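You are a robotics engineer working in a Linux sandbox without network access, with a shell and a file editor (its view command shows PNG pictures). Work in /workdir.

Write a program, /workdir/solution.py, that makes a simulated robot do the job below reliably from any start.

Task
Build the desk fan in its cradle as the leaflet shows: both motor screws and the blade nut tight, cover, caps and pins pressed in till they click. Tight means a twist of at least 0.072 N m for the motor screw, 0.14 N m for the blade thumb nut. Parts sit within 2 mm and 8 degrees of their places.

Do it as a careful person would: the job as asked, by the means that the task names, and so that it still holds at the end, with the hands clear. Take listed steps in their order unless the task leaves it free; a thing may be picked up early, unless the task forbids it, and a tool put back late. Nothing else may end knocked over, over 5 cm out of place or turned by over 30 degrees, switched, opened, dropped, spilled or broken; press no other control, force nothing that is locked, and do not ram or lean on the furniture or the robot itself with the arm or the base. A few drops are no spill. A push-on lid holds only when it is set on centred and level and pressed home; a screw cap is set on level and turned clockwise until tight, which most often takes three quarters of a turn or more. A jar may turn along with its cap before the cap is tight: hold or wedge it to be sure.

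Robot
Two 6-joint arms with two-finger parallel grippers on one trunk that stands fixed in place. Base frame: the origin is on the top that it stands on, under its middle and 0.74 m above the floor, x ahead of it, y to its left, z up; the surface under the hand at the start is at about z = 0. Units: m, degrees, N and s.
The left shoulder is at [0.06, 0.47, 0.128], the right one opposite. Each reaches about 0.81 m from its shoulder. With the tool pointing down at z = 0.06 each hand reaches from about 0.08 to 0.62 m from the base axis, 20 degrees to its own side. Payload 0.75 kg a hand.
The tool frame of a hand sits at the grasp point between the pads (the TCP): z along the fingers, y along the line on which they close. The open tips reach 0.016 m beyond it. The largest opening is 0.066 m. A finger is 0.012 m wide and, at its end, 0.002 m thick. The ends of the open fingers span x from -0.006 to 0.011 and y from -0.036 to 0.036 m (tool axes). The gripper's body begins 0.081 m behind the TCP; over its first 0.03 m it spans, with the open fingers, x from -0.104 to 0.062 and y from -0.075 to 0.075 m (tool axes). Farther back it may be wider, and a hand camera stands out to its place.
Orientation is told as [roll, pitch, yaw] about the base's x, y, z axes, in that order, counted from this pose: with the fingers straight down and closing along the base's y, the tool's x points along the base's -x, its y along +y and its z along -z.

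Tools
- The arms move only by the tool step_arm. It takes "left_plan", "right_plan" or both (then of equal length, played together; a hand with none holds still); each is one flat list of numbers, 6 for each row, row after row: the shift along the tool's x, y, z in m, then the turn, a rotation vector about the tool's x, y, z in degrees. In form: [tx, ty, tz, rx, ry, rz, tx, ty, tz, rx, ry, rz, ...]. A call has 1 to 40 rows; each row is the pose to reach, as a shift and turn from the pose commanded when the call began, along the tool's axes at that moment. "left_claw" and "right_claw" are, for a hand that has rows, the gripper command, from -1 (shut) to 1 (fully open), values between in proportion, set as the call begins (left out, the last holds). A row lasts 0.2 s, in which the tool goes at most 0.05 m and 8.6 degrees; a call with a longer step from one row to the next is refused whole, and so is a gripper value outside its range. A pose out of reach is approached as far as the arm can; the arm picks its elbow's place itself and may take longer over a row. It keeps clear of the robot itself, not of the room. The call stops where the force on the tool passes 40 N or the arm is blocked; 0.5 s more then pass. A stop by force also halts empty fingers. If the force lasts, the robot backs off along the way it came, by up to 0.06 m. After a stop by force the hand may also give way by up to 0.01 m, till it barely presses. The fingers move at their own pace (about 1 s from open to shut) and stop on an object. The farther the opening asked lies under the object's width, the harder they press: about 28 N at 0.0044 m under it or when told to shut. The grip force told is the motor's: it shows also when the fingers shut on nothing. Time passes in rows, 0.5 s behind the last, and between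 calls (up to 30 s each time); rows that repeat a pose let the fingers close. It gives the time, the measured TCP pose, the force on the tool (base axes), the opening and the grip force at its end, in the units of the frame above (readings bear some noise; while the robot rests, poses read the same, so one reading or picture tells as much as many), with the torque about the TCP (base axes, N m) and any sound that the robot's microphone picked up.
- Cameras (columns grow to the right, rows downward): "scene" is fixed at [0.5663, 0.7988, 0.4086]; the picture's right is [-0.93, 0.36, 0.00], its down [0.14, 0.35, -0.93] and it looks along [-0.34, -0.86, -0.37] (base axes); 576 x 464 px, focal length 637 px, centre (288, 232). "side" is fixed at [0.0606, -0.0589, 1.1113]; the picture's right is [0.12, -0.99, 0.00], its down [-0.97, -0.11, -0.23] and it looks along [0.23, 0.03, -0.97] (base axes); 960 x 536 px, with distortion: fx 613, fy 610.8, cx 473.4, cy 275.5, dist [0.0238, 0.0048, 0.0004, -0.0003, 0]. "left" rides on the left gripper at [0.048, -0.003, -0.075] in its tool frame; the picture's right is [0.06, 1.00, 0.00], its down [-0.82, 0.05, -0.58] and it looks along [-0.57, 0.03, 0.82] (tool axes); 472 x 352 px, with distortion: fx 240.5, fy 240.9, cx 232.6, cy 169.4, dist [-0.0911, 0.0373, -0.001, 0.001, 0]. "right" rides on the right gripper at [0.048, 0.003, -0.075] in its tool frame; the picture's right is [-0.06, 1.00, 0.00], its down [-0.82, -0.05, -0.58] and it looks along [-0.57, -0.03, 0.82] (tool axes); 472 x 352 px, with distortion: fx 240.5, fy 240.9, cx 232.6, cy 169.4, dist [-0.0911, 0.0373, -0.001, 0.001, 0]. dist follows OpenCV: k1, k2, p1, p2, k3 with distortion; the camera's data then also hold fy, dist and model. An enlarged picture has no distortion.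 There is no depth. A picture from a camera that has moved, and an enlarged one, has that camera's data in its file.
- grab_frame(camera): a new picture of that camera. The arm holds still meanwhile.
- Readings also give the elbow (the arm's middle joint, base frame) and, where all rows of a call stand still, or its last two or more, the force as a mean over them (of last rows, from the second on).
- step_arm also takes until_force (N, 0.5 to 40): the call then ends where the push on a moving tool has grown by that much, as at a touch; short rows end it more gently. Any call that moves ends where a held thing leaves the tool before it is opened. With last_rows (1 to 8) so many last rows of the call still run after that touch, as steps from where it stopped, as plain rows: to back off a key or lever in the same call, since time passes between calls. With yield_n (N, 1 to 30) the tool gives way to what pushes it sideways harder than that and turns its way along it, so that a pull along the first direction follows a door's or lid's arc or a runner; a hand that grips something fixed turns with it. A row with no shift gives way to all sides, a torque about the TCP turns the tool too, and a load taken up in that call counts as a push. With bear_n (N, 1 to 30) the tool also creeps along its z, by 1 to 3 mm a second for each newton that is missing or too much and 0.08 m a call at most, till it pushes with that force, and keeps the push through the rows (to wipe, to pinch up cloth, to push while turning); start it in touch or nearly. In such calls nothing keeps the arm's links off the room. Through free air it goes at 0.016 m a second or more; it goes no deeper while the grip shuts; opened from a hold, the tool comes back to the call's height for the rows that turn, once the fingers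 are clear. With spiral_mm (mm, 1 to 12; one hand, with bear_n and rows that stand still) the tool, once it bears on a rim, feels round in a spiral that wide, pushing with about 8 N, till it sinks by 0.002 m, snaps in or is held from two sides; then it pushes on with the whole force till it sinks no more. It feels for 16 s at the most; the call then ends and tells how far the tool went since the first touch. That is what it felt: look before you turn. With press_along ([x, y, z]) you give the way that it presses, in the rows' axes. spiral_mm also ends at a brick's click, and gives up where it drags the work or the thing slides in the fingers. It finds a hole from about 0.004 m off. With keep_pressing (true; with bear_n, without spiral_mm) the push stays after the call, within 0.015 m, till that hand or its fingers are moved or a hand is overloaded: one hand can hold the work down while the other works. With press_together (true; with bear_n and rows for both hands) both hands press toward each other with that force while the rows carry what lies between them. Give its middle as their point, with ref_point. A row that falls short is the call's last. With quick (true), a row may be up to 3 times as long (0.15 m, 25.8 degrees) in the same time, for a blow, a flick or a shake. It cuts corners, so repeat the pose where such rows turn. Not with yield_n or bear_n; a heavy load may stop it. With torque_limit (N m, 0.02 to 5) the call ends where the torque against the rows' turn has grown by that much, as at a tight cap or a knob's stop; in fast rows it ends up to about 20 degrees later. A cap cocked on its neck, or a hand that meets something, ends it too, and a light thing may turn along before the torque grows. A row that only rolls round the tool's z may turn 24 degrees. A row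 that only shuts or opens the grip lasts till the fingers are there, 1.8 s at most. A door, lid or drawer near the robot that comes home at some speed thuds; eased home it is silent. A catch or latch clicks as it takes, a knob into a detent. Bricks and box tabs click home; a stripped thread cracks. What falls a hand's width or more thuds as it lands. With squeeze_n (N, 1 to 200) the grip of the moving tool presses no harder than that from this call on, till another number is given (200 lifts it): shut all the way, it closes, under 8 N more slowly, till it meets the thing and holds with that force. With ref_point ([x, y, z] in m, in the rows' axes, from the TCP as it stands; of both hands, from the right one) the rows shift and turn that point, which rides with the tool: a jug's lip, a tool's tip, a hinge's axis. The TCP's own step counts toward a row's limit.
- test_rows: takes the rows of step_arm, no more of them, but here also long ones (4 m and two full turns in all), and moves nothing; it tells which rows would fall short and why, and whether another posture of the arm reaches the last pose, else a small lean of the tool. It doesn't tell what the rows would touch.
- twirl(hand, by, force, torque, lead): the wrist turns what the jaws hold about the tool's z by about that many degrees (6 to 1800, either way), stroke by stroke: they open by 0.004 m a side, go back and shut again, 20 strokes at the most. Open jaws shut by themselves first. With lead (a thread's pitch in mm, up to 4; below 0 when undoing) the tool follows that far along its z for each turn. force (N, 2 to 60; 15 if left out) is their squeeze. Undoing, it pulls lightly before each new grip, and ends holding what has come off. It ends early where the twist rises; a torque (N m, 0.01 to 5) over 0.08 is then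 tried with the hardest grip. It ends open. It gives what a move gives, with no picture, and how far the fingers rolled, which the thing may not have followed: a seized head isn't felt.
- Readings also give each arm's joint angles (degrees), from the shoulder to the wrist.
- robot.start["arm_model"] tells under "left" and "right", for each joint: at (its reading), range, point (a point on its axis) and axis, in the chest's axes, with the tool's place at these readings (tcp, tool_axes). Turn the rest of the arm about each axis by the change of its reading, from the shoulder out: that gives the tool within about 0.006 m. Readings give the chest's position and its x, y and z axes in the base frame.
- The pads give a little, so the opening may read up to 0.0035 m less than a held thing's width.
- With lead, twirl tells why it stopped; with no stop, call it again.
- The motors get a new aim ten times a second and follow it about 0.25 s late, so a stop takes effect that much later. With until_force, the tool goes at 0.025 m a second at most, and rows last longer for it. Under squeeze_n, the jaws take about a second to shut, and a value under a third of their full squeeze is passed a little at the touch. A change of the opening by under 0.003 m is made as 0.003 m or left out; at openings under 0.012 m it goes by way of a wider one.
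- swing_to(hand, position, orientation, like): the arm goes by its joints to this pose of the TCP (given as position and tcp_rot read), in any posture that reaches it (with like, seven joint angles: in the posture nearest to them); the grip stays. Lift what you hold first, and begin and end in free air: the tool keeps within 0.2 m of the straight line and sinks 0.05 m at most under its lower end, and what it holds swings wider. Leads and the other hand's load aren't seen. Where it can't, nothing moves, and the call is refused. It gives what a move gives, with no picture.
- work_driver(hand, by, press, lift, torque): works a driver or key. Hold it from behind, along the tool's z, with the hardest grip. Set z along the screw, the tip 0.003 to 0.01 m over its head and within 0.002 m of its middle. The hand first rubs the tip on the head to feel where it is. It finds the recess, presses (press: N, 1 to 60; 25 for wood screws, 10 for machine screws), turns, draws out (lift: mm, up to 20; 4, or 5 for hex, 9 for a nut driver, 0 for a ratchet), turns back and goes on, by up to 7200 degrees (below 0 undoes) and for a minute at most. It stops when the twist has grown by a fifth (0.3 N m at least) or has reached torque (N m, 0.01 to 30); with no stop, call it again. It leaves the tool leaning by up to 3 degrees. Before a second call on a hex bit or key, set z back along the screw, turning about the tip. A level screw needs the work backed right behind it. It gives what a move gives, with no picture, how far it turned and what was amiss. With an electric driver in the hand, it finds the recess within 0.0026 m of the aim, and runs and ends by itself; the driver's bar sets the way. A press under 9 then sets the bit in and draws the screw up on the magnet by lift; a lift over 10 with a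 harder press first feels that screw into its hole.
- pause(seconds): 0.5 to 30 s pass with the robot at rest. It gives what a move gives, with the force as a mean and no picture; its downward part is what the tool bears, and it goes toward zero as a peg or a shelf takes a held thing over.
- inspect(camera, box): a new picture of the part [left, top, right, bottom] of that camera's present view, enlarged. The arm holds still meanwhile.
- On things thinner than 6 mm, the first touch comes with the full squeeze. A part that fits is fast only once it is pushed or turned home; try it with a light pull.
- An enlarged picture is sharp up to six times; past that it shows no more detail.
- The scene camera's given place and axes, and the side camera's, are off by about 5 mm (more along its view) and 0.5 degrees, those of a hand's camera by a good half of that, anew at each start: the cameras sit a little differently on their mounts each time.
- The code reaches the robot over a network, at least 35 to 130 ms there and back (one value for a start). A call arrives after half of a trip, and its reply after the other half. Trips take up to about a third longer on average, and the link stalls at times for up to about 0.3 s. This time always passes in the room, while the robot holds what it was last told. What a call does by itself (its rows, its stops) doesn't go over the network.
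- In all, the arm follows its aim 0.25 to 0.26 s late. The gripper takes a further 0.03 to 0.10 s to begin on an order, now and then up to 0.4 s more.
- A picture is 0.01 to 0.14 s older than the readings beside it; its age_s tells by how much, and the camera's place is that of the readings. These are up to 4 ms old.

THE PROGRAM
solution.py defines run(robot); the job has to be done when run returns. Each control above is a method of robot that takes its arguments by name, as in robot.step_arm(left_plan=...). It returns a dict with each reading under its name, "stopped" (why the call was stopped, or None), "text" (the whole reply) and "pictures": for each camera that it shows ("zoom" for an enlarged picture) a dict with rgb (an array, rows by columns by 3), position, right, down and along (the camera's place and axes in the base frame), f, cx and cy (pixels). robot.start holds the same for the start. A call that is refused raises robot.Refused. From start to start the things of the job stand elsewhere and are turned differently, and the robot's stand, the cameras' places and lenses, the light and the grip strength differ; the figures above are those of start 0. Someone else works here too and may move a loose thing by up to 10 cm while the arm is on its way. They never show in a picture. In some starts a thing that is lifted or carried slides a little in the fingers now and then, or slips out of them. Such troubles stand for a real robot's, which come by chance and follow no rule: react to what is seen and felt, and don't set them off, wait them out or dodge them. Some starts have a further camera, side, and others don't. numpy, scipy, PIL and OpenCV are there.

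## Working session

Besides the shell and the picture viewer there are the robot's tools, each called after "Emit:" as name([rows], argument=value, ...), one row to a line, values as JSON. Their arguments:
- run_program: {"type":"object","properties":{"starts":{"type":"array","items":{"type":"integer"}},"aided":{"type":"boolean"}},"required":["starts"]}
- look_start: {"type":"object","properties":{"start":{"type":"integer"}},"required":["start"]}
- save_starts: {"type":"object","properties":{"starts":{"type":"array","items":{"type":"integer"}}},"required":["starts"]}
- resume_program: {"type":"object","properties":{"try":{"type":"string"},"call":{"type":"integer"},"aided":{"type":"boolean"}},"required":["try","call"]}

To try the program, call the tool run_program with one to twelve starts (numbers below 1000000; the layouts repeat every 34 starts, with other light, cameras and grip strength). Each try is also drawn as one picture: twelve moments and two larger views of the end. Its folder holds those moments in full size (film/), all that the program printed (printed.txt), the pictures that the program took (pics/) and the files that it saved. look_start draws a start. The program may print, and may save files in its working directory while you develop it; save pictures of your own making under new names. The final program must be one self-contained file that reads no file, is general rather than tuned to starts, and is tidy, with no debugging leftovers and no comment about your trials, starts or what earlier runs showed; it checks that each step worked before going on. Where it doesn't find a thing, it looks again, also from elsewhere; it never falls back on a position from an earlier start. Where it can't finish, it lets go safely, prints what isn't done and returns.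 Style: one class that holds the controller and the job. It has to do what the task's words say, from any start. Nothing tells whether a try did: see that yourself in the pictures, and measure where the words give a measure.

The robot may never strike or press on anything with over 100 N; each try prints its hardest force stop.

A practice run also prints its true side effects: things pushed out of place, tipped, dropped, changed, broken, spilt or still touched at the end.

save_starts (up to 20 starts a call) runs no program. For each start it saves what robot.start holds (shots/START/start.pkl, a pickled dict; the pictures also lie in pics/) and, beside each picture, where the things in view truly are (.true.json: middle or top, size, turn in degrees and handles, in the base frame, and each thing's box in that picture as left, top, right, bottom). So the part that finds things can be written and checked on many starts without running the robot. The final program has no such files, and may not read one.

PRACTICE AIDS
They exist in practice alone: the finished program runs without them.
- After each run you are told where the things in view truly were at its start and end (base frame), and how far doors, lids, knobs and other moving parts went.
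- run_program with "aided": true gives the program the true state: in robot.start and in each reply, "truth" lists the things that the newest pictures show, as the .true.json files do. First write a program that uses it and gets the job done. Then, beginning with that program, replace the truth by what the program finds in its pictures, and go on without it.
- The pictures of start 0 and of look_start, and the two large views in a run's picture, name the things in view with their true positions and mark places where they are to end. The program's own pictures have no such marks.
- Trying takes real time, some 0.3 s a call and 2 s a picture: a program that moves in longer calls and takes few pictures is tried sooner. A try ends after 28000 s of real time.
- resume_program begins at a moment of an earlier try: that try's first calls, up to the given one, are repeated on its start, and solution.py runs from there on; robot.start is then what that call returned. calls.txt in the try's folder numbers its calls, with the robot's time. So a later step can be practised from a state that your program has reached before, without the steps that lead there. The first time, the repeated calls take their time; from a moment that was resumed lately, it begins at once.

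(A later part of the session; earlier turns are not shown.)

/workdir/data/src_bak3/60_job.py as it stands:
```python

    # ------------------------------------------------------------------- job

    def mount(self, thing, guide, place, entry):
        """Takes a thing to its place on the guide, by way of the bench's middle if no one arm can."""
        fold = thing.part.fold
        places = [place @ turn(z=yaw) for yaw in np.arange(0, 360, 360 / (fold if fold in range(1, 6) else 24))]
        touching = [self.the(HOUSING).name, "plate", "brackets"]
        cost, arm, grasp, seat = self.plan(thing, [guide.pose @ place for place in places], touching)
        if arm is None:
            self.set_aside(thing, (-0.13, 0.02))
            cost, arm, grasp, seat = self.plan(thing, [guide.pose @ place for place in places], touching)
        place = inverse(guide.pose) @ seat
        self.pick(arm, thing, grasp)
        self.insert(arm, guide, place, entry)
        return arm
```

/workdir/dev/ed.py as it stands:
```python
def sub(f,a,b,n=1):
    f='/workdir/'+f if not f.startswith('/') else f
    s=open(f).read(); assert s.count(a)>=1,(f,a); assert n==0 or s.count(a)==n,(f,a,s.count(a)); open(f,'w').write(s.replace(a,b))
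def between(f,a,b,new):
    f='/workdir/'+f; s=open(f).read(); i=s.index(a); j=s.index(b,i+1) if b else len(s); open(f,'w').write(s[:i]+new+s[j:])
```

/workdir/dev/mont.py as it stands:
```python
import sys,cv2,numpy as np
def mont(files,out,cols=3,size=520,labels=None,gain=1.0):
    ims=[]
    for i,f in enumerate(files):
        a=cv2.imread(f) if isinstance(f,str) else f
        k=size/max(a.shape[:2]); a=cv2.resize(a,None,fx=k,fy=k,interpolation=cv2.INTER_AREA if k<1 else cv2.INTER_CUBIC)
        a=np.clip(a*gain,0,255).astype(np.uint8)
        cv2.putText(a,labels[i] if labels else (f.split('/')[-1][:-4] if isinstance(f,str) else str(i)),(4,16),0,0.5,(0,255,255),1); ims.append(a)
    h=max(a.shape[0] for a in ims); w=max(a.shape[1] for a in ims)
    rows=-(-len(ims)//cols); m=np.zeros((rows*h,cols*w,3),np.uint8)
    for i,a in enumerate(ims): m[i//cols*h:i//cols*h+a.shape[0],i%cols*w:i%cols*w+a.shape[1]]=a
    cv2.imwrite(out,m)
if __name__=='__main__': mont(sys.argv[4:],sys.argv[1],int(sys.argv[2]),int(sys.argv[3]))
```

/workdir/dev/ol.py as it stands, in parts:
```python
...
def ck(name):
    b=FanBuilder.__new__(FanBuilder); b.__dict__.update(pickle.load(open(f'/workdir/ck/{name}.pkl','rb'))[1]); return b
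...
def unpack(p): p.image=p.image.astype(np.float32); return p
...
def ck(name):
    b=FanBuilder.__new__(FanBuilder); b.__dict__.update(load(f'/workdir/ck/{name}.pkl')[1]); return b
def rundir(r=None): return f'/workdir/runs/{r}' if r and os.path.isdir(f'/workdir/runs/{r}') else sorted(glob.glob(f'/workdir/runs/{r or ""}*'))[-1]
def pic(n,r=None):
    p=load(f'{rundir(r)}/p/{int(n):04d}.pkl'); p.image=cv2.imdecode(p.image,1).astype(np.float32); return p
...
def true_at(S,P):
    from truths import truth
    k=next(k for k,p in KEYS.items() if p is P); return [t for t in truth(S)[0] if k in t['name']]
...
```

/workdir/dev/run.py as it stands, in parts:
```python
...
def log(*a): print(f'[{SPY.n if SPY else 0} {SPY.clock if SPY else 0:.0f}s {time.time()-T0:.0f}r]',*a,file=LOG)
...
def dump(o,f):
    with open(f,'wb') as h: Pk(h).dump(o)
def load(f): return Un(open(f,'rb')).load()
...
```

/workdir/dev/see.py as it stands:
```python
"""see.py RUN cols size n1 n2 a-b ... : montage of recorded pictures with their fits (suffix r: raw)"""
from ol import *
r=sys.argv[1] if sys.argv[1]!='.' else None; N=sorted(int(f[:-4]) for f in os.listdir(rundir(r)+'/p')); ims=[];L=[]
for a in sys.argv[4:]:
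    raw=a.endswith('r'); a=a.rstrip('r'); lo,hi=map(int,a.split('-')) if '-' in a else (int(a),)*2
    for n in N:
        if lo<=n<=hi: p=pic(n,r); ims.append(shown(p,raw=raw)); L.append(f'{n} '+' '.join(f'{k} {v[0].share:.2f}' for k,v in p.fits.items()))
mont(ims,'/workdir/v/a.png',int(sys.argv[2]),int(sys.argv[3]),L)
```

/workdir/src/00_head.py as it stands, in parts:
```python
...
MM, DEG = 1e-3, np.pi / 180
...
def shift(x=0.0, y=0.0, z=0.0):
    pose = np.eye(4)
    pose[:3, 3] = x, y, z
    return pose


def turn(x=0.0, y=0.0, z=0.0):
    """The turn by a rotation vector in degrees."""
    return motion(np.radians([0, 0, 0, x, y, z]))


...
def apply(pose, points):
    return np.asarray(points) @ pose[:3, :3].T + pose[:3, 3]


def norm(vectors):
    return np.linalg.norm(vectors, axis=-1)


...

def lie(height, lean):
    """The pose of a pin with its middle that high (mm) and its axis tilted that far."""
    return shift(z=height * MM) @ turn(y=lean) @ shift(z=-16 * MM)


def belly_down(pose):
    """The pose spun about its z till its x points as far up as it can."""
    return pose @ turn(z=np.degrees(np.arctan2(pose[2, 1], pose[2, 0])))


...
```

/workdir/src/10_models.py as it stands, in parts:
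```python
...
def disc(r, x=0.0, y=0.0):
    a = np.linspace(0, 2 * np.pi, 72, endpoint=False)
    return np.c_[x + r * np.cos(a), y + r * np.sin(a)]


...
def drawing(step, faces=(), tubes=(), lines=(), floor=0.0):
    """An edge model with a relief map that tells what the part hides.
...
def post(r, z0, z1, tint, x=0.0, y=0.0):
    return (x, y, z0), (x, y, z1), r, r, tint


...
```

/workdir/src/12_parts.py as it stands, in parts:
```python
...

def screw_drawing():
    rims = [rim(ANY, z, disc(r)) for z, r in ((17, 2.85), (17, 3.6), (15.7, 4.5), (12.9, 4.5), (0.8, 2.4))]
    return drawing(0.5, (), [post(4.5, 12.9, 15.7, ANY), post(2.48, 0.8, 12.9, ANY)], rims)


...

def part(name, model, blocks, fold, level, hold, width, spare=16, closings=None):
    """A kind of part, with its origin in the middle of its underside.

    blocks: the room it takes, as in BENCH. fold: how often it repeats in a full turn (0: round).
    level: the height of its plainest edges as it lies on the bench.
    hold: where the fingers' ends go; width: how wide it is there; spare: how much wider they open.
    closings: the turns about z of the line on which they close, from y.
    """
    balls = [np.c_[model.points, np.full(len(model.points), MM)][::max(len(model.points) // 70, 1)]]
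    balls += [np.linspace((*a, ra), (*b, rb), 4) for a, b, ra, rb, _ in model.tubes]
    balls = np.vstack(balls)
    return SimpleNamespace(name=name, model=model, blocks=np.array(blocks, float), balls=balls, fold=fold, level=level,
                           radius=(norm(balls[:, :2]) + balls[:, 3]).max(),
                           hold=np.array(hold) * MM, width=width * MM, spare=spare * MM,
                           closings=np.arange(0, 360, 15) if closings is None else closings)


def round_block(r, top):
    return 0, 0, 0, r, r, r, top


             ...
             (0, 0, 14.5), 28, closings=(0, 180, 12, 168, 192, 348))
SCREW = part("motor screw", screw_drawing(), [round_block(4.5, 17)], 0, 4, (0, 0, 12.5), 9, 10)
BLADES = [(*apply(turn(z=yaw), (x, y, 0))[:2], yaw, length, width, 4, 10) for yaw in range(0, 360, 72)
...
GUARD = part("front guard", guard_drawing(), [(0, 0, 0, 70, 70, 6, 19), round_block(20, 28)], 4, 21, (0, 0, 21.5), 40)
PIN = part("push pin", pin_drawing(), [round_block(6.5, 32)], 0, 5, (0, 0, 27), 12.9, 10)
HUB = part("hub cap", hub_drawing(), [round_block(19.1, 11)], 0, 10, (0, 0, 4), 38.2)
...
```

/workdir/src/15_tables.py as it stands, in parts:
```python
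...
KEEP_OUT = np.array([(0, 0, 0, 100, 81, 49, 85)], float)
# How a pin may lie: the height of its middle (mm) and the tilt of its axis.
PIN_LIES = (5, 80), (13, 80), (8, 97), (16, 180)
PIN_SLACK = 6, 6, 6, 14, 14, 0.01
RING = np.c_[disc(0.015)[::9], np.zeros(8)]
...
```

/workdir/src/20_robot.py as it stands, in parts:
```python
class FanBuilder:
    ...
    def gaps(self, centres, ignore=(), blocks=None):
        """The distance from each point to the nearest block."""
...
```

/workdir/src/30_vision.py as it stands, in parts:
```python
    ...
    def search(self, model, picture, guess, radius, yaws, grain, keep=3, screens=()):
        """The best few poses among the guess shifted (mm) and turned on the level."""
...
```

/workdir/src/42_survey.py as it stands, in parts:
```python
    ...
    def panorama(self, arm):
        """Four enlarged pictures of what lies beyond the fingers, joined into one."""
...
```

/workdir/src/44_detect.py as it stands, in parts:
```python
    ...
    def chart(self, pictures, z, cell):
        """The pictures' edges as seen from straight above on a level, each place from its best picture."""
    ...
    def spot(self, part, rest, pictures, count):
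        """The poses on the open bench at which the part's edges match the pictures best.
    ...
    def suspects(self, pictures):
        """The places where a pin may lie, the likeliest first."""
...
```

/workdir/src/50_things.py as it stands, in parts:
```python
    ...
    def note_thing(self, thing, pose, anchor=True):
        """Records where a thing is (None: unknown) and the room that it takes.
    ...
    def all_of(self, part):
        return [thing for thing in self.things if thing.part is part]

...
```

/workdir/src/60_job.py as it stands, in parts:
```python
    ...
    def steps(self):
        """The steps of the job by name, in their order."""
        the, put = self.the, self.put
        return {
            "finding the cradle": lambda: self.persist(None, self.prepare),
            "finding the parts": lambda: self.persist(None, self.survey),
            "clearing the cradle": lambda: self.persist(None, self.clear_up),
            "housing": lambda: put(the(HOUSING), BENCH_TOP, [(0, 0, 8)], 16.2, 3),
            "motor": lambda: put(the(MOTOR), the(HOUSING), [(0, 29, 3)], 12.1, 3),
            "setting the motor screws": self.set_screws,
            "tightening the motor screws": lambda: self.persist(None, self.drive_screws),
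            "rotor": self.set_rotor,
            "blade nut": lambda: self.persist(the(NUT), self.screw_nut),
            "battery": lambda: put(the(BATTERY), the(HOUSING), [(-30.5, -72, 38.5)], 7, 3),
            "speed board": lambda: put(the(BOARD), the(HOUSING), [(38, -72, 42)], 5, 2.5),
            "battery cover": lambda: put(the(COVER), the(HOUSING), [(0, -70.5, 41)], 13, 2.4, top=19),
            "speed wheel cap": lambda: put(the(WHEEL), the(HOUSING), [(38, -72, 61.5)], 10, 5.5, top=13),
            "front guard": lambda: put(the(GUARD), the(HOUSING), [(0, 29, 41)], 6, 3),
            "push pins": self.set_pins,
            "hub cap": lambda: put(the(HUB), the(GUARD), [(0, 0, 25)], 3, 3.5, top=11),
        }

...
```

View /workdir/v/a.png

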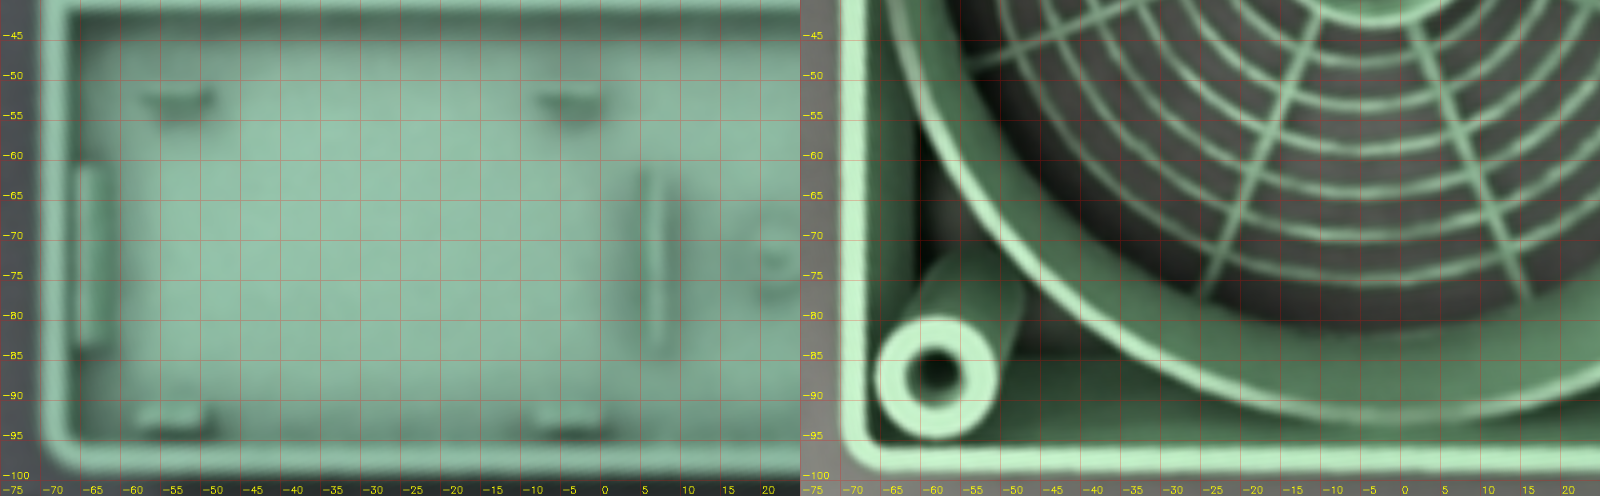

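```bash
cd /workdir/dev; python3 - <<'E'
from ed import *
sub('src/60_job.py',"[(-30.5, -72, 38.5)], 7, 3)","[(-29, -72, 38.5)], 7, 1.4)")
E
cd ..; dev/py <<'E'
for S in range(24):
    print(S,[(tuple((t['w']/MM).round().astype(int).tolist()),round(t['tilt'])) for t in true_at(S,PIN) if abs(t['w'][2]-.005)>.0012 or abs(t['tilt']-80)>3], len(true_at(S,PIN)))
E
sed -n '/===== rotor/,/===== blade/p' runs/065_start18/log.txt | cut -c1-100 | head -12; cd dev; python3 see.py 065_start18 2 640 $(sed -n '/===== rotor/,/===== blade/p' ../runs/065_start18/log.txt | grep "locate rotor\|check_load rotor" | head -4 | sed 's/\[\([0-9]*\) .*/\1r/')
```

```text
0 [((-6, -51, 13), 80), ((15, 42, 13), 80), ((122, -56, 11), 80)] 4
1 [((160, -97, 8), 95)] 4
2 [((151, -122, 8), 64)] 4
3 [((24, 61, 13), 80)] 4
4 [((-4, -65, 13), 80)] 4
5 [((-45, 5, 13), 80)] 4
6 [((-51, -62, 13), 80), ((163, 111, 7), 93)] 4
7 [((86, -340, 16), 80)] 4
8 [((145, 15, 11), 80), ((38, 3, 13), 80)] 4
9 [((33, 31, 13), 80)] 4
10 [((-41, -47, 13), 80), ((136, -79, 11), 80)] 4
11 [((28, 61, 13), 80)] 4
12 [((146, -290, 9), 100), ((15, 14, 13), 80)] 4
13 [((-29, -23, 13), 80), ((-3, 71, 13), 80)] 4
14 [((5, -59, 13), 80), ((34, 51, 13), 80)] 4
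15 [((5, 2, 13), 80), ((-17, -50, 13), 80)] 4
16 [((-40, 2, 13), 80)] 4
17 [] 4
18 [((0, 12, 13), 80), ((232, -299, 11), 63)] 4
19 [((-20, -18, 13), 80), ((-38, -81, 13), 80)] 4
20 [] 4
21 [((60, 73, 13), 80), ((102, 72, 16), 180)] 4
22 [] 4
23 [((15, 39, 13), 80), ((164, -116, 7), 93)] 4
[549 954s 647r] ===== rotor
[552 961s 650r] locate motor 5 True share 0.99 ex 0.94 n 183 moved [-0.66  0.41  0.07  0.06  0.06 -0
[553 961s 651r] locate housing 1 True share 0.91 ex 0.46 n 791 moved [-0.66  1.25  0.36  0.05 -0.2  
[553 961s 651r] >> pick rotor 4 right  lean 0 at [ 266.84 -308.58    0.2 ]
[556 968s 654r] locate rotor 4 True share 0.96 ex 0.85 n 327 moved [ 0.28 -0.08 -0.48 -0.17  0.03 -0
[558 969s 655r] locate rotor 4 True share 0.96 ex 0.84 n 295 moved [ 0.13 -0.13 -0.52 -0.04 -0.01  0
[565 976s 657r] settle 0.34
[569 980s 659r] check_load rotor w 0.0238 share 0.94 ex 0.79 n 252 moved [-0.43  0.85 -0.33 -0.01  0
[569 980s 659r] >> insert rotor [  0.16  29.73  38.54   0.19   0.   -71.9 ]
[572 992s 668r] check_load rotor w 0.0238 share 0.66 ex 0.42 n 176 moved [-0.47  0.83 -0.28 -0.18 -0
[573 992s 668r] locate housing 1 True share 0.62 ex 0.33 n 450 moved [-0.21 -0.28  0.31 -0.33  0.33 
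[575 994s 670r] check_load rotor w 0.0238 share 0.78 ex 0.53 n 208 moved [-0.46  0.83 -0.37 -0.05  0
```

View /workdir/v/a.png

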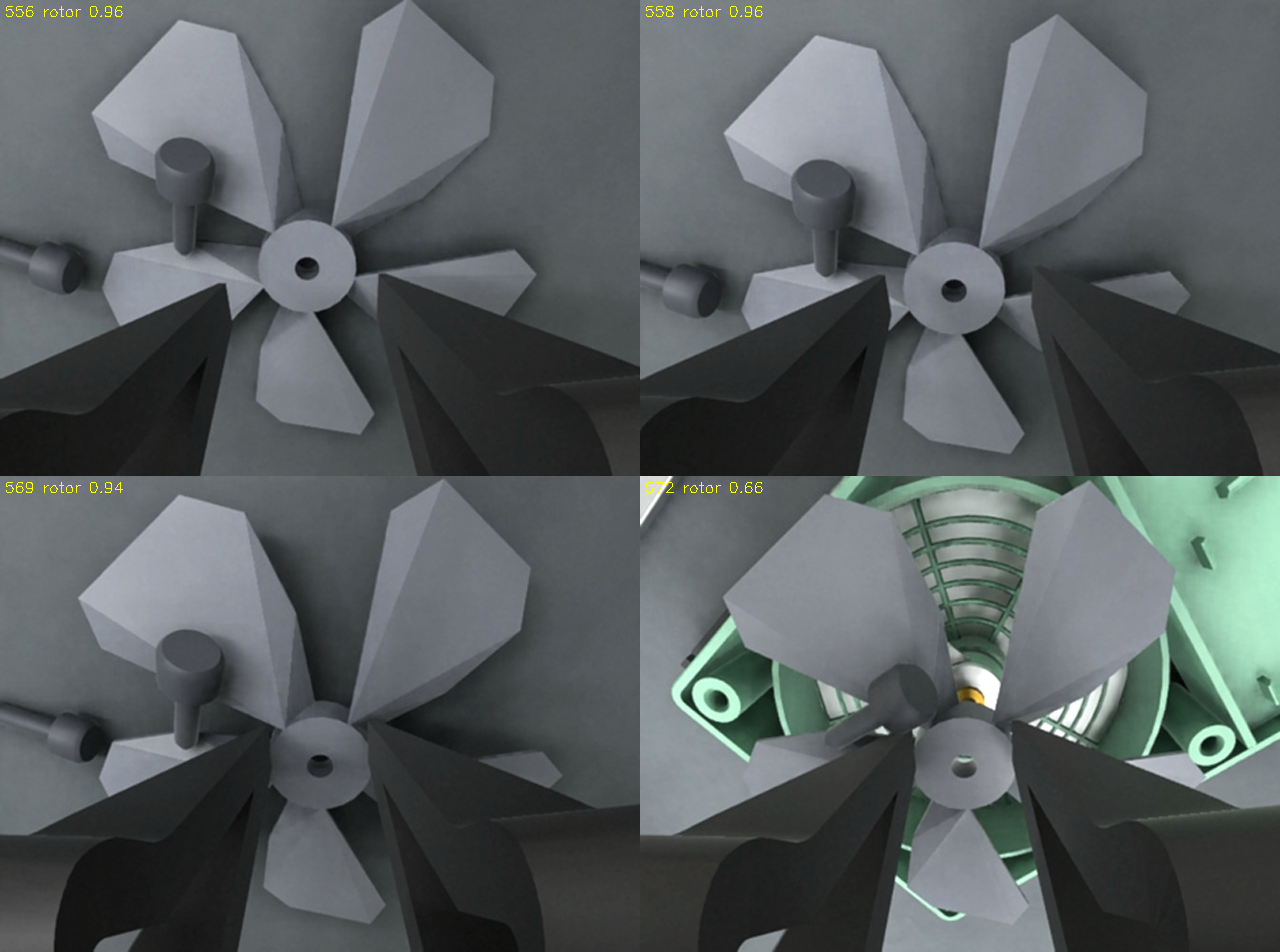

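```bash
cd /workdir; ls -d runs/06[3-5]*; cat >> dev/ol.py <<'E'
def panoramas(r,lo,hi):
    """the panoramas among the recorded pictures"""
    N=sorted(int(f[:-4]) for f in os.listdir(rundir(r)+'/p')); N=[n for n in N if lo<=n<=hi]; out=[]; i=0
    while i+3<len(N):
        if N[i+3]-N[i]==3:
            tiles=[pic(n,r) for n in N[i:i+4]]; b=FanBuilder.__new__(FanBuilder); b.snap=lambda *a:tiles.pop(0)
            out.append(b.panorama(SimpleNamespace(size=np.ones(2)))); out[-1].fits={}; i+=4
        else: i+=1
    return out
def survey_of(r):
    """builder after the survey (without pins) and the survey's pictures"""
    import re
    S=int(r.split('start')[1]); L=open(rundir(r)+'/log.txt').read()
    lo=int(re.search(r'\[(\d+) .*===== finding the parts',L)[1]); hi=int(re.search(r'\[(\d+) .*detect housing',L)[1])
    b=ck(f'{S}_survey'); b.seen=[t.pose for t in b.all_of(PIN)]
    for t in b.all_of(PIN): b.note_thing(t,None)
    return b,panoramas(r,lo+1,hi)
E
grep " survey " ck/index.txt; dev/py <<'E'
import time
b,P=survey_of('065_start18'); print(len(P),P[0].image.shape,P[0].f)
t=time.time(); sus=b.suspects(P); print(time.time()-t)
T_=[t['w'] for t in true_at(18,PIN)]
for m,x in sus[:40]:
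    d=min(norm(x[:2]-w[:2]) for w in T_); print(f'{m:.2f}',(x/MM).round(),'TRUE' if d<.01 else '',end=' | ')
sp=b.spot(PIN,lie(5,80),P,400)
print([min((i for i,p in enumerate(sp) if norm(apply(p,PIN.model.middle)[:2]-w[:2])<.008),default=None) for w in T_])
E
```

```text
runs/063_start10
runs/063_start21
runs/063_start7
runs/064_start0
runs/064_start12
runs/064_start18
runs/064_start2
runs/064_start21
runs/064_start23
runs/065_start1
runs/065_start18
runs/065_start2
runs/065_start3
runs/065_start4
runs/065_start6
5 survey 058_start5 215
21 survey 063_start21 218
7 survey 063_start7 233
10 survey 063_start10 219
12 survey 064_start12 215
21 survey 064_start21 218
0 survey 064_start0 223
23 survey 064_start23 228
3 survey 065_start3 218
1 survey 065_start1 215
4 survey 065_start4 217
2 survey 065_start2 243
18 survey 065_start18 251
6 survey 065_start6 239
23 (648, 863, 3) 661.5
37.82323455810547
0.75 [ 168. -120.    2.] TRUE | 0.74 [ 1. 12. 13.] TRUE | 0.74 [ 1. 12. 12.] TRUE | 0.68 [ 168. -123.    0.] TRUE | 0.68 [ 188. -319.    4.] TRUE | 0.64 [81. 53. -0.]  | 0.63 [170. 209.  -3.]  | 0.57 [  20. -292.   11.]  | 0.52 [  25. -301.   13.]  | 0.51 [173. 205.  -1.]  | 0.49 [-9. 22. 28.]  | 0.46 [ -33. -302.    7.]  | 0.46 [63. 96. 21.]  | 0.45 [ -32. -308.   10.]  | 0.44 [ 288. -291.   10.]  | 0.44 [132. 110.  10.]  | 0.43 [-77. -59.   9.]  | 0.43 [141. 100.  21.]  | 0.42 [-233. -172.   -2.]  | 0.42 [-230.  412.    9.]  | 0.41 [ -14. -299.   -4.]  | 0.41 [ 255. -282.   10.]  | 0.40 [124.  99.  22.]  | 0.40 [ 132. -111.   10.]  | 0.39 [ 291. -325.   14.]  | 0.39 [137. 259.  -1.]  | 0.39 [-68. -89.  24.]  | 0.39 [ 252. -290.   14.]  | 0.38 [76. 50.  5.]  | 0.38 [144. -99.  18.]  | 0.38 [ 56. -97.  30.]  | 0.37 [-219. -155.    9.]  | 0.37 [ 179. -310.    4.]  | 0.36 [ 247. -332.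   13.]  | 0.36 [-227. -159.   11.]  | 0.36 [ 238. -285.   34.]  | 0.36 [-219. -150.   12.]  | 0.36 [-239. -160.   15.]  | 0.36 [-237. -171.   12.]  | 0.35 [-209. -148.   23.]  | [2, 40, 135, 24]
```

```bash
cd /workdir; grep -l "left the tool" runs/*/log.txt; for f in $(grep -l "left the tool" runs/06*/log.txt); do r=$(basename $(dirname $f)); echo == $r; W=150 dev/lt $r "TROUBLE.*left the tool" 3 4 2; n=$(grep -m1 "TROUBLE.*left the tool" $f | sed 's/\[\([0-9]*\) .*/\1/'); grep -E "^$n " runs/$r/calls.txt | cut -c1-400 | head -2; done; ls runs/065_start6
```

```text
runs/022_start5/log.txt
runs/039_start5/log.txt
runs/061_start5/log.txt
runs/064_start12/log.txt
runs/065_start1/log.txt
runs/065_start6/log.txt
== 061_start5
[1617 2175s] locate push pin 14 True share 0.57 n 76 moved [0.03 -0.24 -0.13 -0.31 0.81 -0. ]
[1618 2176s] settle 0.81
[1620 2179s] settle 0.74
[1622 2182s] TROUBLE stopped in row 6 (left hand): the held thing left the tool; the commanded pose is now the measured one
[1622 2182s] >> recover
[1627 2188s] >> find push pin 14
[1631 2197s] examine [-69.45 102.49 6. ] -> None
[1642 2238s] examine [-81.38 7.62 21.13] -> None
1622 2181.8 s step_arm
== 064_start12
[606 910s] settle 0.55
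[609 912s] check_load battery w 0.0362 share 1.00 n 127 moved [-0. 0.17 0.29 0. 0.02 -0.04] ERR [0.8 -0.5 0.6]
[609 912s] >> insert battery [-30.12 -71.42 45.95 -0.03 0.39 -179.82]
[610 916s] TROUBLE stopped in row 10 (right hand): the held thing left the tool; the commanded pose is now the measured one
[610 916s] >> recover
[610 916s] >> find battery 6
[615 923s] locate battery 6 True share 1.00 n 150 moved [0.28 1.65 0.26 0.49 -0.87 -14.21] ERR [-0.9 0. 0.4]
[615 923s] >> pick battery 6 right lean 0 at [-128.94 70.03 0.44]
610 916.1 s step_arm
== 065_start1
[839 1198s] locate front guard 2 True share 0.91 ex 0.63 n 399 moved [0.04 0.15 0.18 -0.04 0.05 -0.05] ERR [0.2 -0.4 0.1]
[840 1199s] settle 0.62
[841 1200s] settle 0.24
[843 1203s] TROUBLE stopped in row 5 (right hand): the held thing left the tool; the commanded pose is now the measured one
[843 1203s] >> recover
[848 1209s] >> find front guard 2
[850 1212s] locate front guard 2 True share 0.97 ex 0.79 n 563 moved [-0.81 -0.39 -0.42 0.23 0.25 -4.82] ERR [-0.8 -0.4 -0.3]
[853 1219s] locate housing 1 True share 0.99 ex 0.73 n 767 moved [-0.2 -0.01 0.29 -0.05 0.12 -0.08] ERR [-0.2 -0.1 -0.2]
843 1203.3 s step_arm
== 065_start6
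[343 615s] settle 0.60
[346 618s] check_load motor w 0.027 share 0.93 ex 0.77 n 261 moved [-0.16 0.2 -0.28 -0.09 0.01 0.17] ERR [0.6 -1.7 1. ]
[346 618s] >> insert motor [0.48 29.18 11. 0. 0. -0.03]
[347 621s] TROUBLE stopped in row 6 (left hand): the held thing left the tool; the commanded pose is now the measured one
[347 621s] >> recover
[347 621s] >> find motor 5
[350 624s] locate motor 5 False share 0.03 ex 0.02 n 5 moved [0.02 0.13 -0.19 1.33 0.25 2.09] ERR [-46.1 -61.9 9.9]
[355 627s] detect motor None
347 620.9 s step_arm
calls.txt
fan_built.py
film
film.png
joints.txt
log.txt
p
pics
printed.txt
solution.py
```

```bash
cd /workdir; free -m | head -2; dev/py <<'E'
import time
for r in ['063_start7','063_start10','064_start0','064_start12','064_start21','064_start23','065_start1','065_start18','065_start2','065_start3','065_start4','065_start6']:
    b,P=survey_of(r); S=int(r.split('start')[1])
    ch,org=b.chart(P,5,0.8)
    for p in P: p.image=np.clip(p.image+.5,0,255).astype(np.uint8)
    dump((b.__dict__,P,ch.astype(np.float16),org,[(t['w'],t['tilt']) for t in true_at(S,PIN)]),f'/workdir/data/svy{S}.pkl'); print(S,len(P),end='; ')
E
du -sh data; df -h /workdir | tail -1
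```

```text
               total        used        free      shared  buff/cache   available
Mem:            3984         353        3373          13         509        3631
7 23; 10 23; 0 23; 12 23; 21 23; 23 23; 1 23; 18 23; 2 23; 3 23; 4 23; 6 23; 1.7G	data
/dev/vda        252G  5.7G   76G   8% /
```

```bash
cd /workdir; cat >> dev/ol.py <<'E'
SVY=(0,1,2,3,4,6,7,10,12,18,21,23)
def svy(S,pictures=True):
    d,P,ch,org,pins=load(f'/workdir/data/svy{S}.pkl'); b=FanBuilder.__new__(FanBuilder); b.__dict__.update(d)
    return b,[unpack(p) for p in P] if pictures else None,ch.astype(np.float32),org,pins
E
dev/py <<'E'
ims=[];L=[]
for S in SVY:
    b,P,ch,org,pins=svy(S,False)
    for w,tl in pins:
        c,r=((w-org)[:2]/.0008).round().astype(int); x=ch[r-30:r+30,c-30:c+30]
        hsv=np.dstack([(np.degrees(np.arctan2(x[...,1],x[...,0]))%360)/2,np.full(x.shape[:2],200),np.clip(norm(x)*400,0,255)]).astype(np.uint8)
        ims.append(cv2.resize(cv2.cvtColor(hsv,cv2.COLOR_HSV2BGR),(150,150),interpolation=cv2.INTER_NEAREST)); L.append(f'{S} z{w[2]/MM:.0f}')
mont(ims,'/workdir/v/a.png',8,150,L)
E
```

```text
(no output)
```

View /workdir/v/a.png

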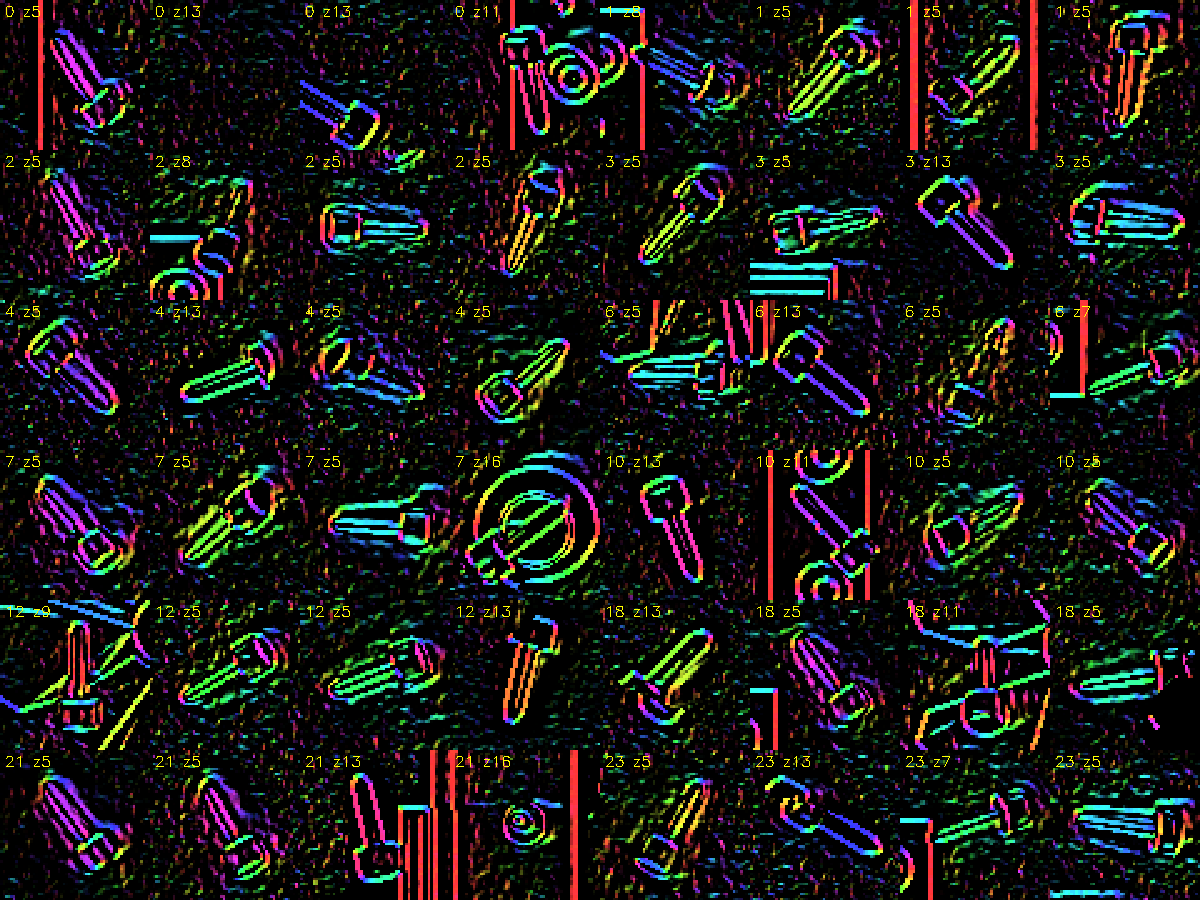

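```bash
cd /workdir; dev/py <<'E'
import time
cell=.8
segs=dict(s1=((-12,2.7),(5,2.7)),s2=((-12,-2.7),(5,-2.7)),h1=((8,6.4),(14,6.4)),h2=((8,-6.4),(14,-6.4)),e=((15,-4),(15,4)),t=((-15,-1),(-15,1)),
  n1=((7.5,3.5),(7.5,6)),n2=((7.5,-3.5),(7.5,-6)),
  c1=((-26,2.7),(-19,2.7)),c2=((-26,-2.7),(-19,-2.7)),d1=((19,6.4),(26,6.4)),d2=((19,-6.4),(26,-6.4)),f1=((-8,6.4),(2,6.4)),f2=((-8,-6.4),(2,-6.4)),
  g1=((9,2.7),(13,2.7)),g2=((9,-2.7),(13,-2.7)))
def resp(ch,yaw):
    a=2*yaw*DEG; along=-(ch[...,0]*np.cos(a)+ch[...,1]*np.sin(a)); out={}
    A=cv2.GaussianBlur(np.maximum(along,0),(0,0),.9); C=cv2.dilate(cv2.GaussianBlur(np.maximum(-along,0),(0,0),.9),np.ones((5,5),np.uint8))
    H,W=A.shape; Ap,Cp=np.pad(A,40),np.pad(C,40)
    for k,(p,q) in segs.items():
        src=Ap if p[1]==q[1] else Cp; pts=np.round(np.linspace(p,q,max(int(norm(np.subtract(p,q))/1.6),2))@turn(z=yaw)[:2,:2].T/cell).astype(int)+40
        out[k]=sum(src[y:y+H,x:x+W] for x,y in pts)/len(pts)
    return out
def gm(*x,e=.02): 
    o=1
    for y in x: o=o*(y+e)
    return o**(1/len(x))
F={'sum':lambda r:r['s1']*2+r['s2']*2+r['h1']+r['h2']+r['e']*.5,
 'gm4':lambda r:gm(r['s1'],r['s2'],r['h1'],r['h2']),
 'gm6':lambda r:gm(r['s1'],r['s2'],r['h1'],r['h2'],r['e'],r['t']),
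 'gm6n':lambda r:gm(r['s1'],r['s2'],r['h1'],r['h2'],r['e'],r['t'])-.15*(r['c1']+r['c2']+r['d1']+r['d2']+r['f1']+r['f2']),
 'gm6d':lambda r:gm(r['s1'],r['s2'],r['h1'],r['h2'],r['e'],r['t'])/(.5+(r['c1']+r['c2']+r['d1']+r['d2']+r['f1']+r['f2'])),
 'gm7d':lambda r:gm(r['s1'],r['s2'],r['s1']+r['s2'],r['h1'],r['h2'],r['e'],r['t'])/(.5+(r['c1']+r['c2']+r['d1']+r['d2']+r['f1']+r['f2']+r['g1']+r['g2'])),
 'gmx':lambda r:gm(r['s1'],r['s2'],r['h1'],r['h2'],r['t'],r['e'],r['n1']+r['n2'])/(.3+(r['c1']+r['c2']+r['d1']+r['d2']+r['f1']+r['f2'])),
}
R={k:[] for k in F}; lab=[]
for S in SVY:
    b,P,ch,org,pins=svy(S,False); t=time.time(); best={k:np.zeros(ch.shape[:2],np.float32) for k in F}
    for yaw in range(0,360,10):
        r=resp(ch,yaw)
        for k,f in F.items(): best[k]=np.maximum(best[k],f(r))
    pins=[(w,tl) for w,tl in pins if tl<170 and not (S==0 and w[2]>.012)]; lab+=[f'{S}:{w[2]/MM:.0f}' for w,_ in pins]
    for k in F:
        x=best[k]; rows,cols=np.nonzero((x>=cv2.dilate(x,np.ones((15,15),np.uint8)))&(x>.01)); sp=org+np.c_[cols,rows,0*rows]*cell*MM
        ok=b.gaps(sp*(1,1,0)+(0,0,.0125))>0; sp=sp[ok][np.argsort(-x[rows,cols][ok])]
        R[k]+=[min(np.nonzero(norm(sp[:,:2]-w[:2])<.008)[0],default=9999) for w,_ in pins]
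for k in F:
    a=np.array(R[k]); o=np.argsort(-a)[:9]; print(k,'median',np.median(a),[f'{lab[i]}={a[i]}' for i in o])
E
```

```text
sum median 22.0 ['2:8=193', '6:5=173', '23:7=158', '18:11=156', '10:5=137', '23:5=133', '1:8=129', '4:5=116', '6:7=99']
gm4 median 20.0 ['2:8=189', '23:5=188', '23:7=165', '6:5=147', '6:7=139', '4:5=119', '1:5=118', '10:5=99', '18:5=78']
gm6 median 3.0 ['23:7=28', '0:5=21', '6:7=21', '6:5=20', '23:5=20', '18:5=19', '1:5=17', '2:8=15', '12:9=13']
gm6n median 4.0 ['2:8=24', '6:7=23', '23:7=23', '0:5=22', '18:5=20', '1:8=17', '6:5=17', '1:5=14', '23:5=13']
gm6d median 6.0 ['6:7=37', '0:5=27', '1:8=24', '6:5=23', '2:8=21', '23:7=21', '23:5=20', '1:5=19', '18:5=17']
gm7d median 5.0 ['6:7=39', '1:5=35', '0:5=34', '10:5=25', '23:7=24', '18:5=22', '2:5=21', '10:5=19', '3:5=18']
gmx median 10.0 ['0:11=9999', '6:7=34', '18:5=34', '6:5=27', '0:5=27', '7:5=26', '6:5=26', '2:5=21', '2:8=19']
```

```bash
cd /workdir; dev/py <<'E'
import time
cell=.8
def run_(ch,e,cap,dil,bg,step=10,blur=.9,tipd=5):
    best=np.zeros(ch.shape[:2],np.float32); H,W=best.shape
    segs=[((-12,2.7),(5,2.7)),((-12,-2.7),(5,-2.7)),((8,6.4),(14,6.4)),((8,-6.4),(14,-6.4)),((15,-4),(15,4)),((-15,-1),(-15,1))]
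    for yaw in range(0,360,step):
        a=2*yaw*DEG; along=-(ch[...,0]*np.cos(a)+ch[...,1]*np.sin(a))
        A=cv2.GaussianBlur(np.clip(along,0,cap),(0,0),blur); C=cv2.dilate(cv2.GaussianBlur(np.clip(-along,0,cap),(0,0),blur),np.ones((dil,dil),np.uint8))
        Ap,Cp=np.pad(A,40),np.pad(C,40); o=1
        for p,q in segs:
            src=Ap if p[1]==q[1] else Cp; pts=np.round(np.linspace(p,q,max(int(norm(np.subtract(p,q))/1.6),2))@turn(z=yaw)[:2,:2].T/cell).astype(int)+40
            o=o*(sum(src[y:y+H,x:x+W] for x,y in pts)/len(pts)+e)
        best=np.maximum(best,o)
    best=best**(1/6)
    return best/(1+bg*cv2.GaussianBlur(np.minimum(norm(ch),cap),(0,0),25))
V=[(.02,9,5,0),(.005,9,5,0),(.01,.4,5,0),(.01,.25,5,0),(.01,.4,3,0),(.01,.4,5,5),(.01,.4,5,15),(.01,.4,7,5)]
R={k:[] for k in V}; lab=[]
for S in SVY:
    b,P,ch,org,pins=svy(S,False)
    pins=[(w,tl) for w,tl in pins if tl<170 and not (S==0 and w[2]>.012)]; lab+=[f'{S}:{w[2]/MM:.0f}' for w,_ in pins]
    for k in V:
        t=time.time(); x=run_(ch,*k); t=time.time()-t; rows,cols=np.nonzero((x>=cv2.dilate(x,np.ones((15,15),np.uint8)))&(x>.01)); sp=org+np.c_[cols,rows,0*rows]*cell*MM
        ok=b.gaps(sp*(1,1,0)+(0,0,.0125))>0; sp=sp[ok][np.argsort(-x[rows,cols][ok])]
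        R[k]+=[min(np.nonzero(norm(sp[:,:2]-w[:2])<.008)[0],default=9999) for w,_ in pins]
print(t)
for k in V:
    a=np.array(R[k]); o=np.argsort(-a)[:9]; print(k,'median',np.median(a),[f'{lab[i]}={a[i]}' for i in o])
E
```

```text
2.6354198455810547
(0.02, 9, 5, 0) median 3.0 ['23:7=28', '0:5=21', '6:7=21', '6:5=20', '23:5=20', '18:5=19', '1:5=17', '2:8=15', '12:9=13']
(0.005, 9, 5, 0) median 3.0 ['23:7=22', '0:5=21', '23:5=19', '6:7=19', '6:5=18', '18:5=18', '1:5=16', '2:8=15', '12:9=13']
(0.01, 0.4, 5, 0) median 3.0 ['23:7=15', '0:5=14', '6:7=14', '2:8=14', '18:5=10', '1:5=9', '6:5=8', '10:11=8', '1:5=8']
(0.01, 0.25, 5, 0) median 3.0 ['6:7=15', '2:8=12', '1:5=10', '23:7=10', '10:11=8', '1:5=8', '18:5=7', '10:5=6', '0:5=6']
(0.01, 0.4, 3, 0) median 2.0 ['12:13=17', '6:7=15', '6:5=13', '2:8=13', '0:5=12', '1:5=10', '23:7=10', '12:9=10', '10:11=9']
(0.01, 0.4, 5, 5) median 3.0 ['0:5=14', '2:8=12', '23:7=11', '1:5=10', '6:7=10', '12:9=9', '18:5=8', '10:11=8', '10:5=7']
(0.01, 0.4, 5, 15) median 2.0 ['0:5=15', '12:9=12', '2:8=11', '1:5=10', '6:7=10', '10:11=8', '18:11=8', '23:7=7', '10:5=6']
(0.01, 0.4, 7, 5) median 3.0 ['0:5=16', '6:7=14', '2:8=13', '23:7=13', '1:5=10', '12:9=9', '18:11=8', '10:11=8', '10:5=7']
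```

```bash
cd /workdir; cp -r src data/src_bak6; cd dev; python3 - <<'E'
from ed import *
between('src/00_head.py','def lie(height, lean):','def belly_down','''def lie(part, height, lean):
    """The pose of a part with its middle that high (mm) and its axis tilted that far."""
    return shift(z=height * MM) @ turn(y=lean) @ shift(*-part.model.middle)


''')
sub('src/12_parts.py','''def screw_drawing():''','''def tipped_motor_drawing():
    tubes = [post(14, 0, 23.5, ANY), post(3, 27.1, 45.5, ANY), post(5.9, 24.3, 27.1, BRASS)]
    return drawing(1, (), tubes, [rim(ANY, z, disc(r)) for z, r in ((0, 14), (24.3, 13.2), (27.1, 5.9), (46, 2.5))])


def screw_drawing():''')
sub('src/12_parts.py','''hold, width, spare=16, closings=None):''','''hold, width, spare=16, closings=None, lies=(), holds=()):''')
sub('src/12_parts.py','''    closings: the turns about z of the line on which they close, from y.
''','''    closings: the turns about z of the line on which they close, from y.
    lies: for a part with a head and a shank, how it may lie: the height of its middle and the tilt of its axis.
    holds: where it is then held: how far along its axis, the width there, how far under the axis, at what cost.
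''')
sub('src/12_parts.py','''spare=spare * MM,
''','''spare=spare * MM, lies=lies, holds=holds,
''')
sub('src/12_parts.py','''SCREW = part("motor screw", screw_drawing(), [round_block(4.5, 17)], 0, 4, (0, 0, 12.5), 9, 10)''',
'''TIPPED_MOTOR = part("tipped motor", tipped_motor_drawing(), [round_block(14, 46)], 0, 14, (0, 0, 37), 6, 12,
                    lies=[(14, 90), (22, 90)], holds=[(38, 6, 4, 0)])
SCREW = part("motor screw", screw_drawing(), [round_block(4.5, 17)], 0, 4, (0, 0, 12.5), 9, 10,
             lies=[(3.7, 80), (11.7, 80), (8.1, 180)], holds=[(14.3, 9, 3, 0)])''')
sub('src/12_parts.py','''(0, 0, 27), 12.9, 10)''','''(0, 0, 27), 12.9, 10,
           lies=[(5, 80), (13, 80), (8, 97), (11, 63), (16, 180)], holds=[(27, 12.9, 4.5, 0), (18, 5.4, 3.5, 2), (10, 5.4, 2.5, 4)])''')
sub('src/15_tables.py','''# How a pin may lie: the height of its middle (mm) and the tilt of its axis.
PIN_LIES = (5, 80), (13, 80), (8, 97), (16, 180)
PIN_SLACK''','''LYING_SLACK''')
E
cat ed.py; grep -n "PIN\b\|PIN_" ../src/*.py | cut -c1-170
```

```text
def sub(f,a,b,n=1):
    f='/workdir/'+f if not f.startswith('/') else f
    s=open(f).read(); assert s.count(a)>=1,(f,a); assert n==0 or s.count(a)==n,(f,a,s.count(a)); open(f,'w').write(s.replace(a,b))
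def between(f,a,b,new):
    f='/workdir/'+f; s=open(f).read(); i=s.index(a); j=s.index(b,i+1) if b else len(s); open(f,'w').write(s[:i]+new+s[j:])
../src/12_parts.py:153:PIN = part("push pin", pin_drawing(), [round_block(6.5, 32)], 0, 5, (0, 0, 27), 12.9, 10,
../src/44_detect.py:103:        for (height, lean), count in zip(PIN_LIES[::3], (70, 25)):
../src/44_detect.py:104:            for pose in self.spot(PIN, lie(height, lean), pictures, count):
../src/44_detect.py:105:                middle, axis = apply(pose, PIN.model.middle), apply(pose, np.linspace((0, 0, 0.004), (0, 0, 0.028), 5))
../src/44_detect.py:114:                            found.append((fits[0].share - 0.22 * on_something, apply(fits[0].pose, PIN.model.middle)))
../src/50_things.py:43:        screens = [(CRADLE, shift())] * (thing.part in (PIN, SCREW))
../src/50_things.py:99:        pivot, small = picture.tool @ shift(*FINGER_ENDS), part in (SCREW, PIN)
../src/50_things.py:125:    def pin_fits(self, picture, middle, radius, lies=PIN_LIES):
../src/50_things.py:130:            guesses += self.search(PIN.model, picture, shift(*middle[:2]) @ lie(height, lean), radius, yaws, 1, 2)
../src/50_things.py:131:        fits = [self.fit(PIN.model, [picture], guess, PIN_SLACK, 2.5, screens) for guess in guesses]
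../src/50_things.py:140:                fits = [self.fit(PIN.model, [picture], fit.pose, PIN_SLACK, reach, screens) for picture, fit in zip(pictures, fits)]
../src/50_things.py:148:        middles = np.array([apply(fit.pose, PIN.model.middle) for _, fit in best[1]])
../src/50_things.py:154:        height, lean = next((flat for flat in PIN_LIES if abs(flat[0] - height) < 2.6 and abs(flat[1] - lean) < 4
../src/50_things.py:172:            lost = [pin for pin in self.all_of(PIN) if pin.pose is None]
../src/50_things.py:173:            known = [self.middle(pin) for pin in self.all_of(PIN) if pin.pose is not None]
../src/50_things.py:179:                if pose is not None and all(norm(apply(pose, PIN.model.middle) - other) > 0.006 for other in known):
../src/50_things.py:187:            if thing.part is PIN and (tilt(thing.pose) > 30 or not self.look_at(thing, True)):
../src/50_things.py:190:            elif thing.part is not PIN and not self.look_at(thing, True):
../src/50_things.py:194:            if thing.pose is None and thing.part is PIN:
../src/50_things.py:195:                others = [pin for pin in self.all_of(PIN) if pin.pose is None and pin is not thing]
../src/54_plan.py:22:        elif part is PIN:
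../src/54_plan.py:86:        room = self.gaps(grid, [thing.name]) - (0.02 if thing.part is PIN else thing.part.radius)
../src/54_plan.py:97:        if part is PIN:
../src/54_plan.py:102:            if part is PIN and seats and tilt(rest) < 90:
../src/54_plan.py:106:            if way and (part is PIN or not seats or self.goes_on(thing, way.seat, seats, touching)):
../src/55_handle.py:29:        if grasp.rough and part is PIN and 3 * MM < arm.width < 15 * MM:
../src/55_handle.py:66:                if guide.part is not None and load.part not in (COVER, GUARD, PIN):
../src/55_handle.py:120:        if thing.part is PIN:
../src/60_job.py:25:            self.add_thing(PIN, None)
../src/60_job.py:34:            parts = [self.blocks[thing.name] for thing in self.things if thing.part is not PIN and thing.pose is not None]
../src/60_job.py:44:        if any(pin.pose is None for pin in self.all_of(PIN)):
../src/60_job.py:46:        for pin in self.all_of(PIN):
../src/60_job.py:55:        fan = [other.name for other in self.things if other.fitted and other.part is not PIN]
../src/60_job.py:215:        for pin in self.all_of(PIN):
```

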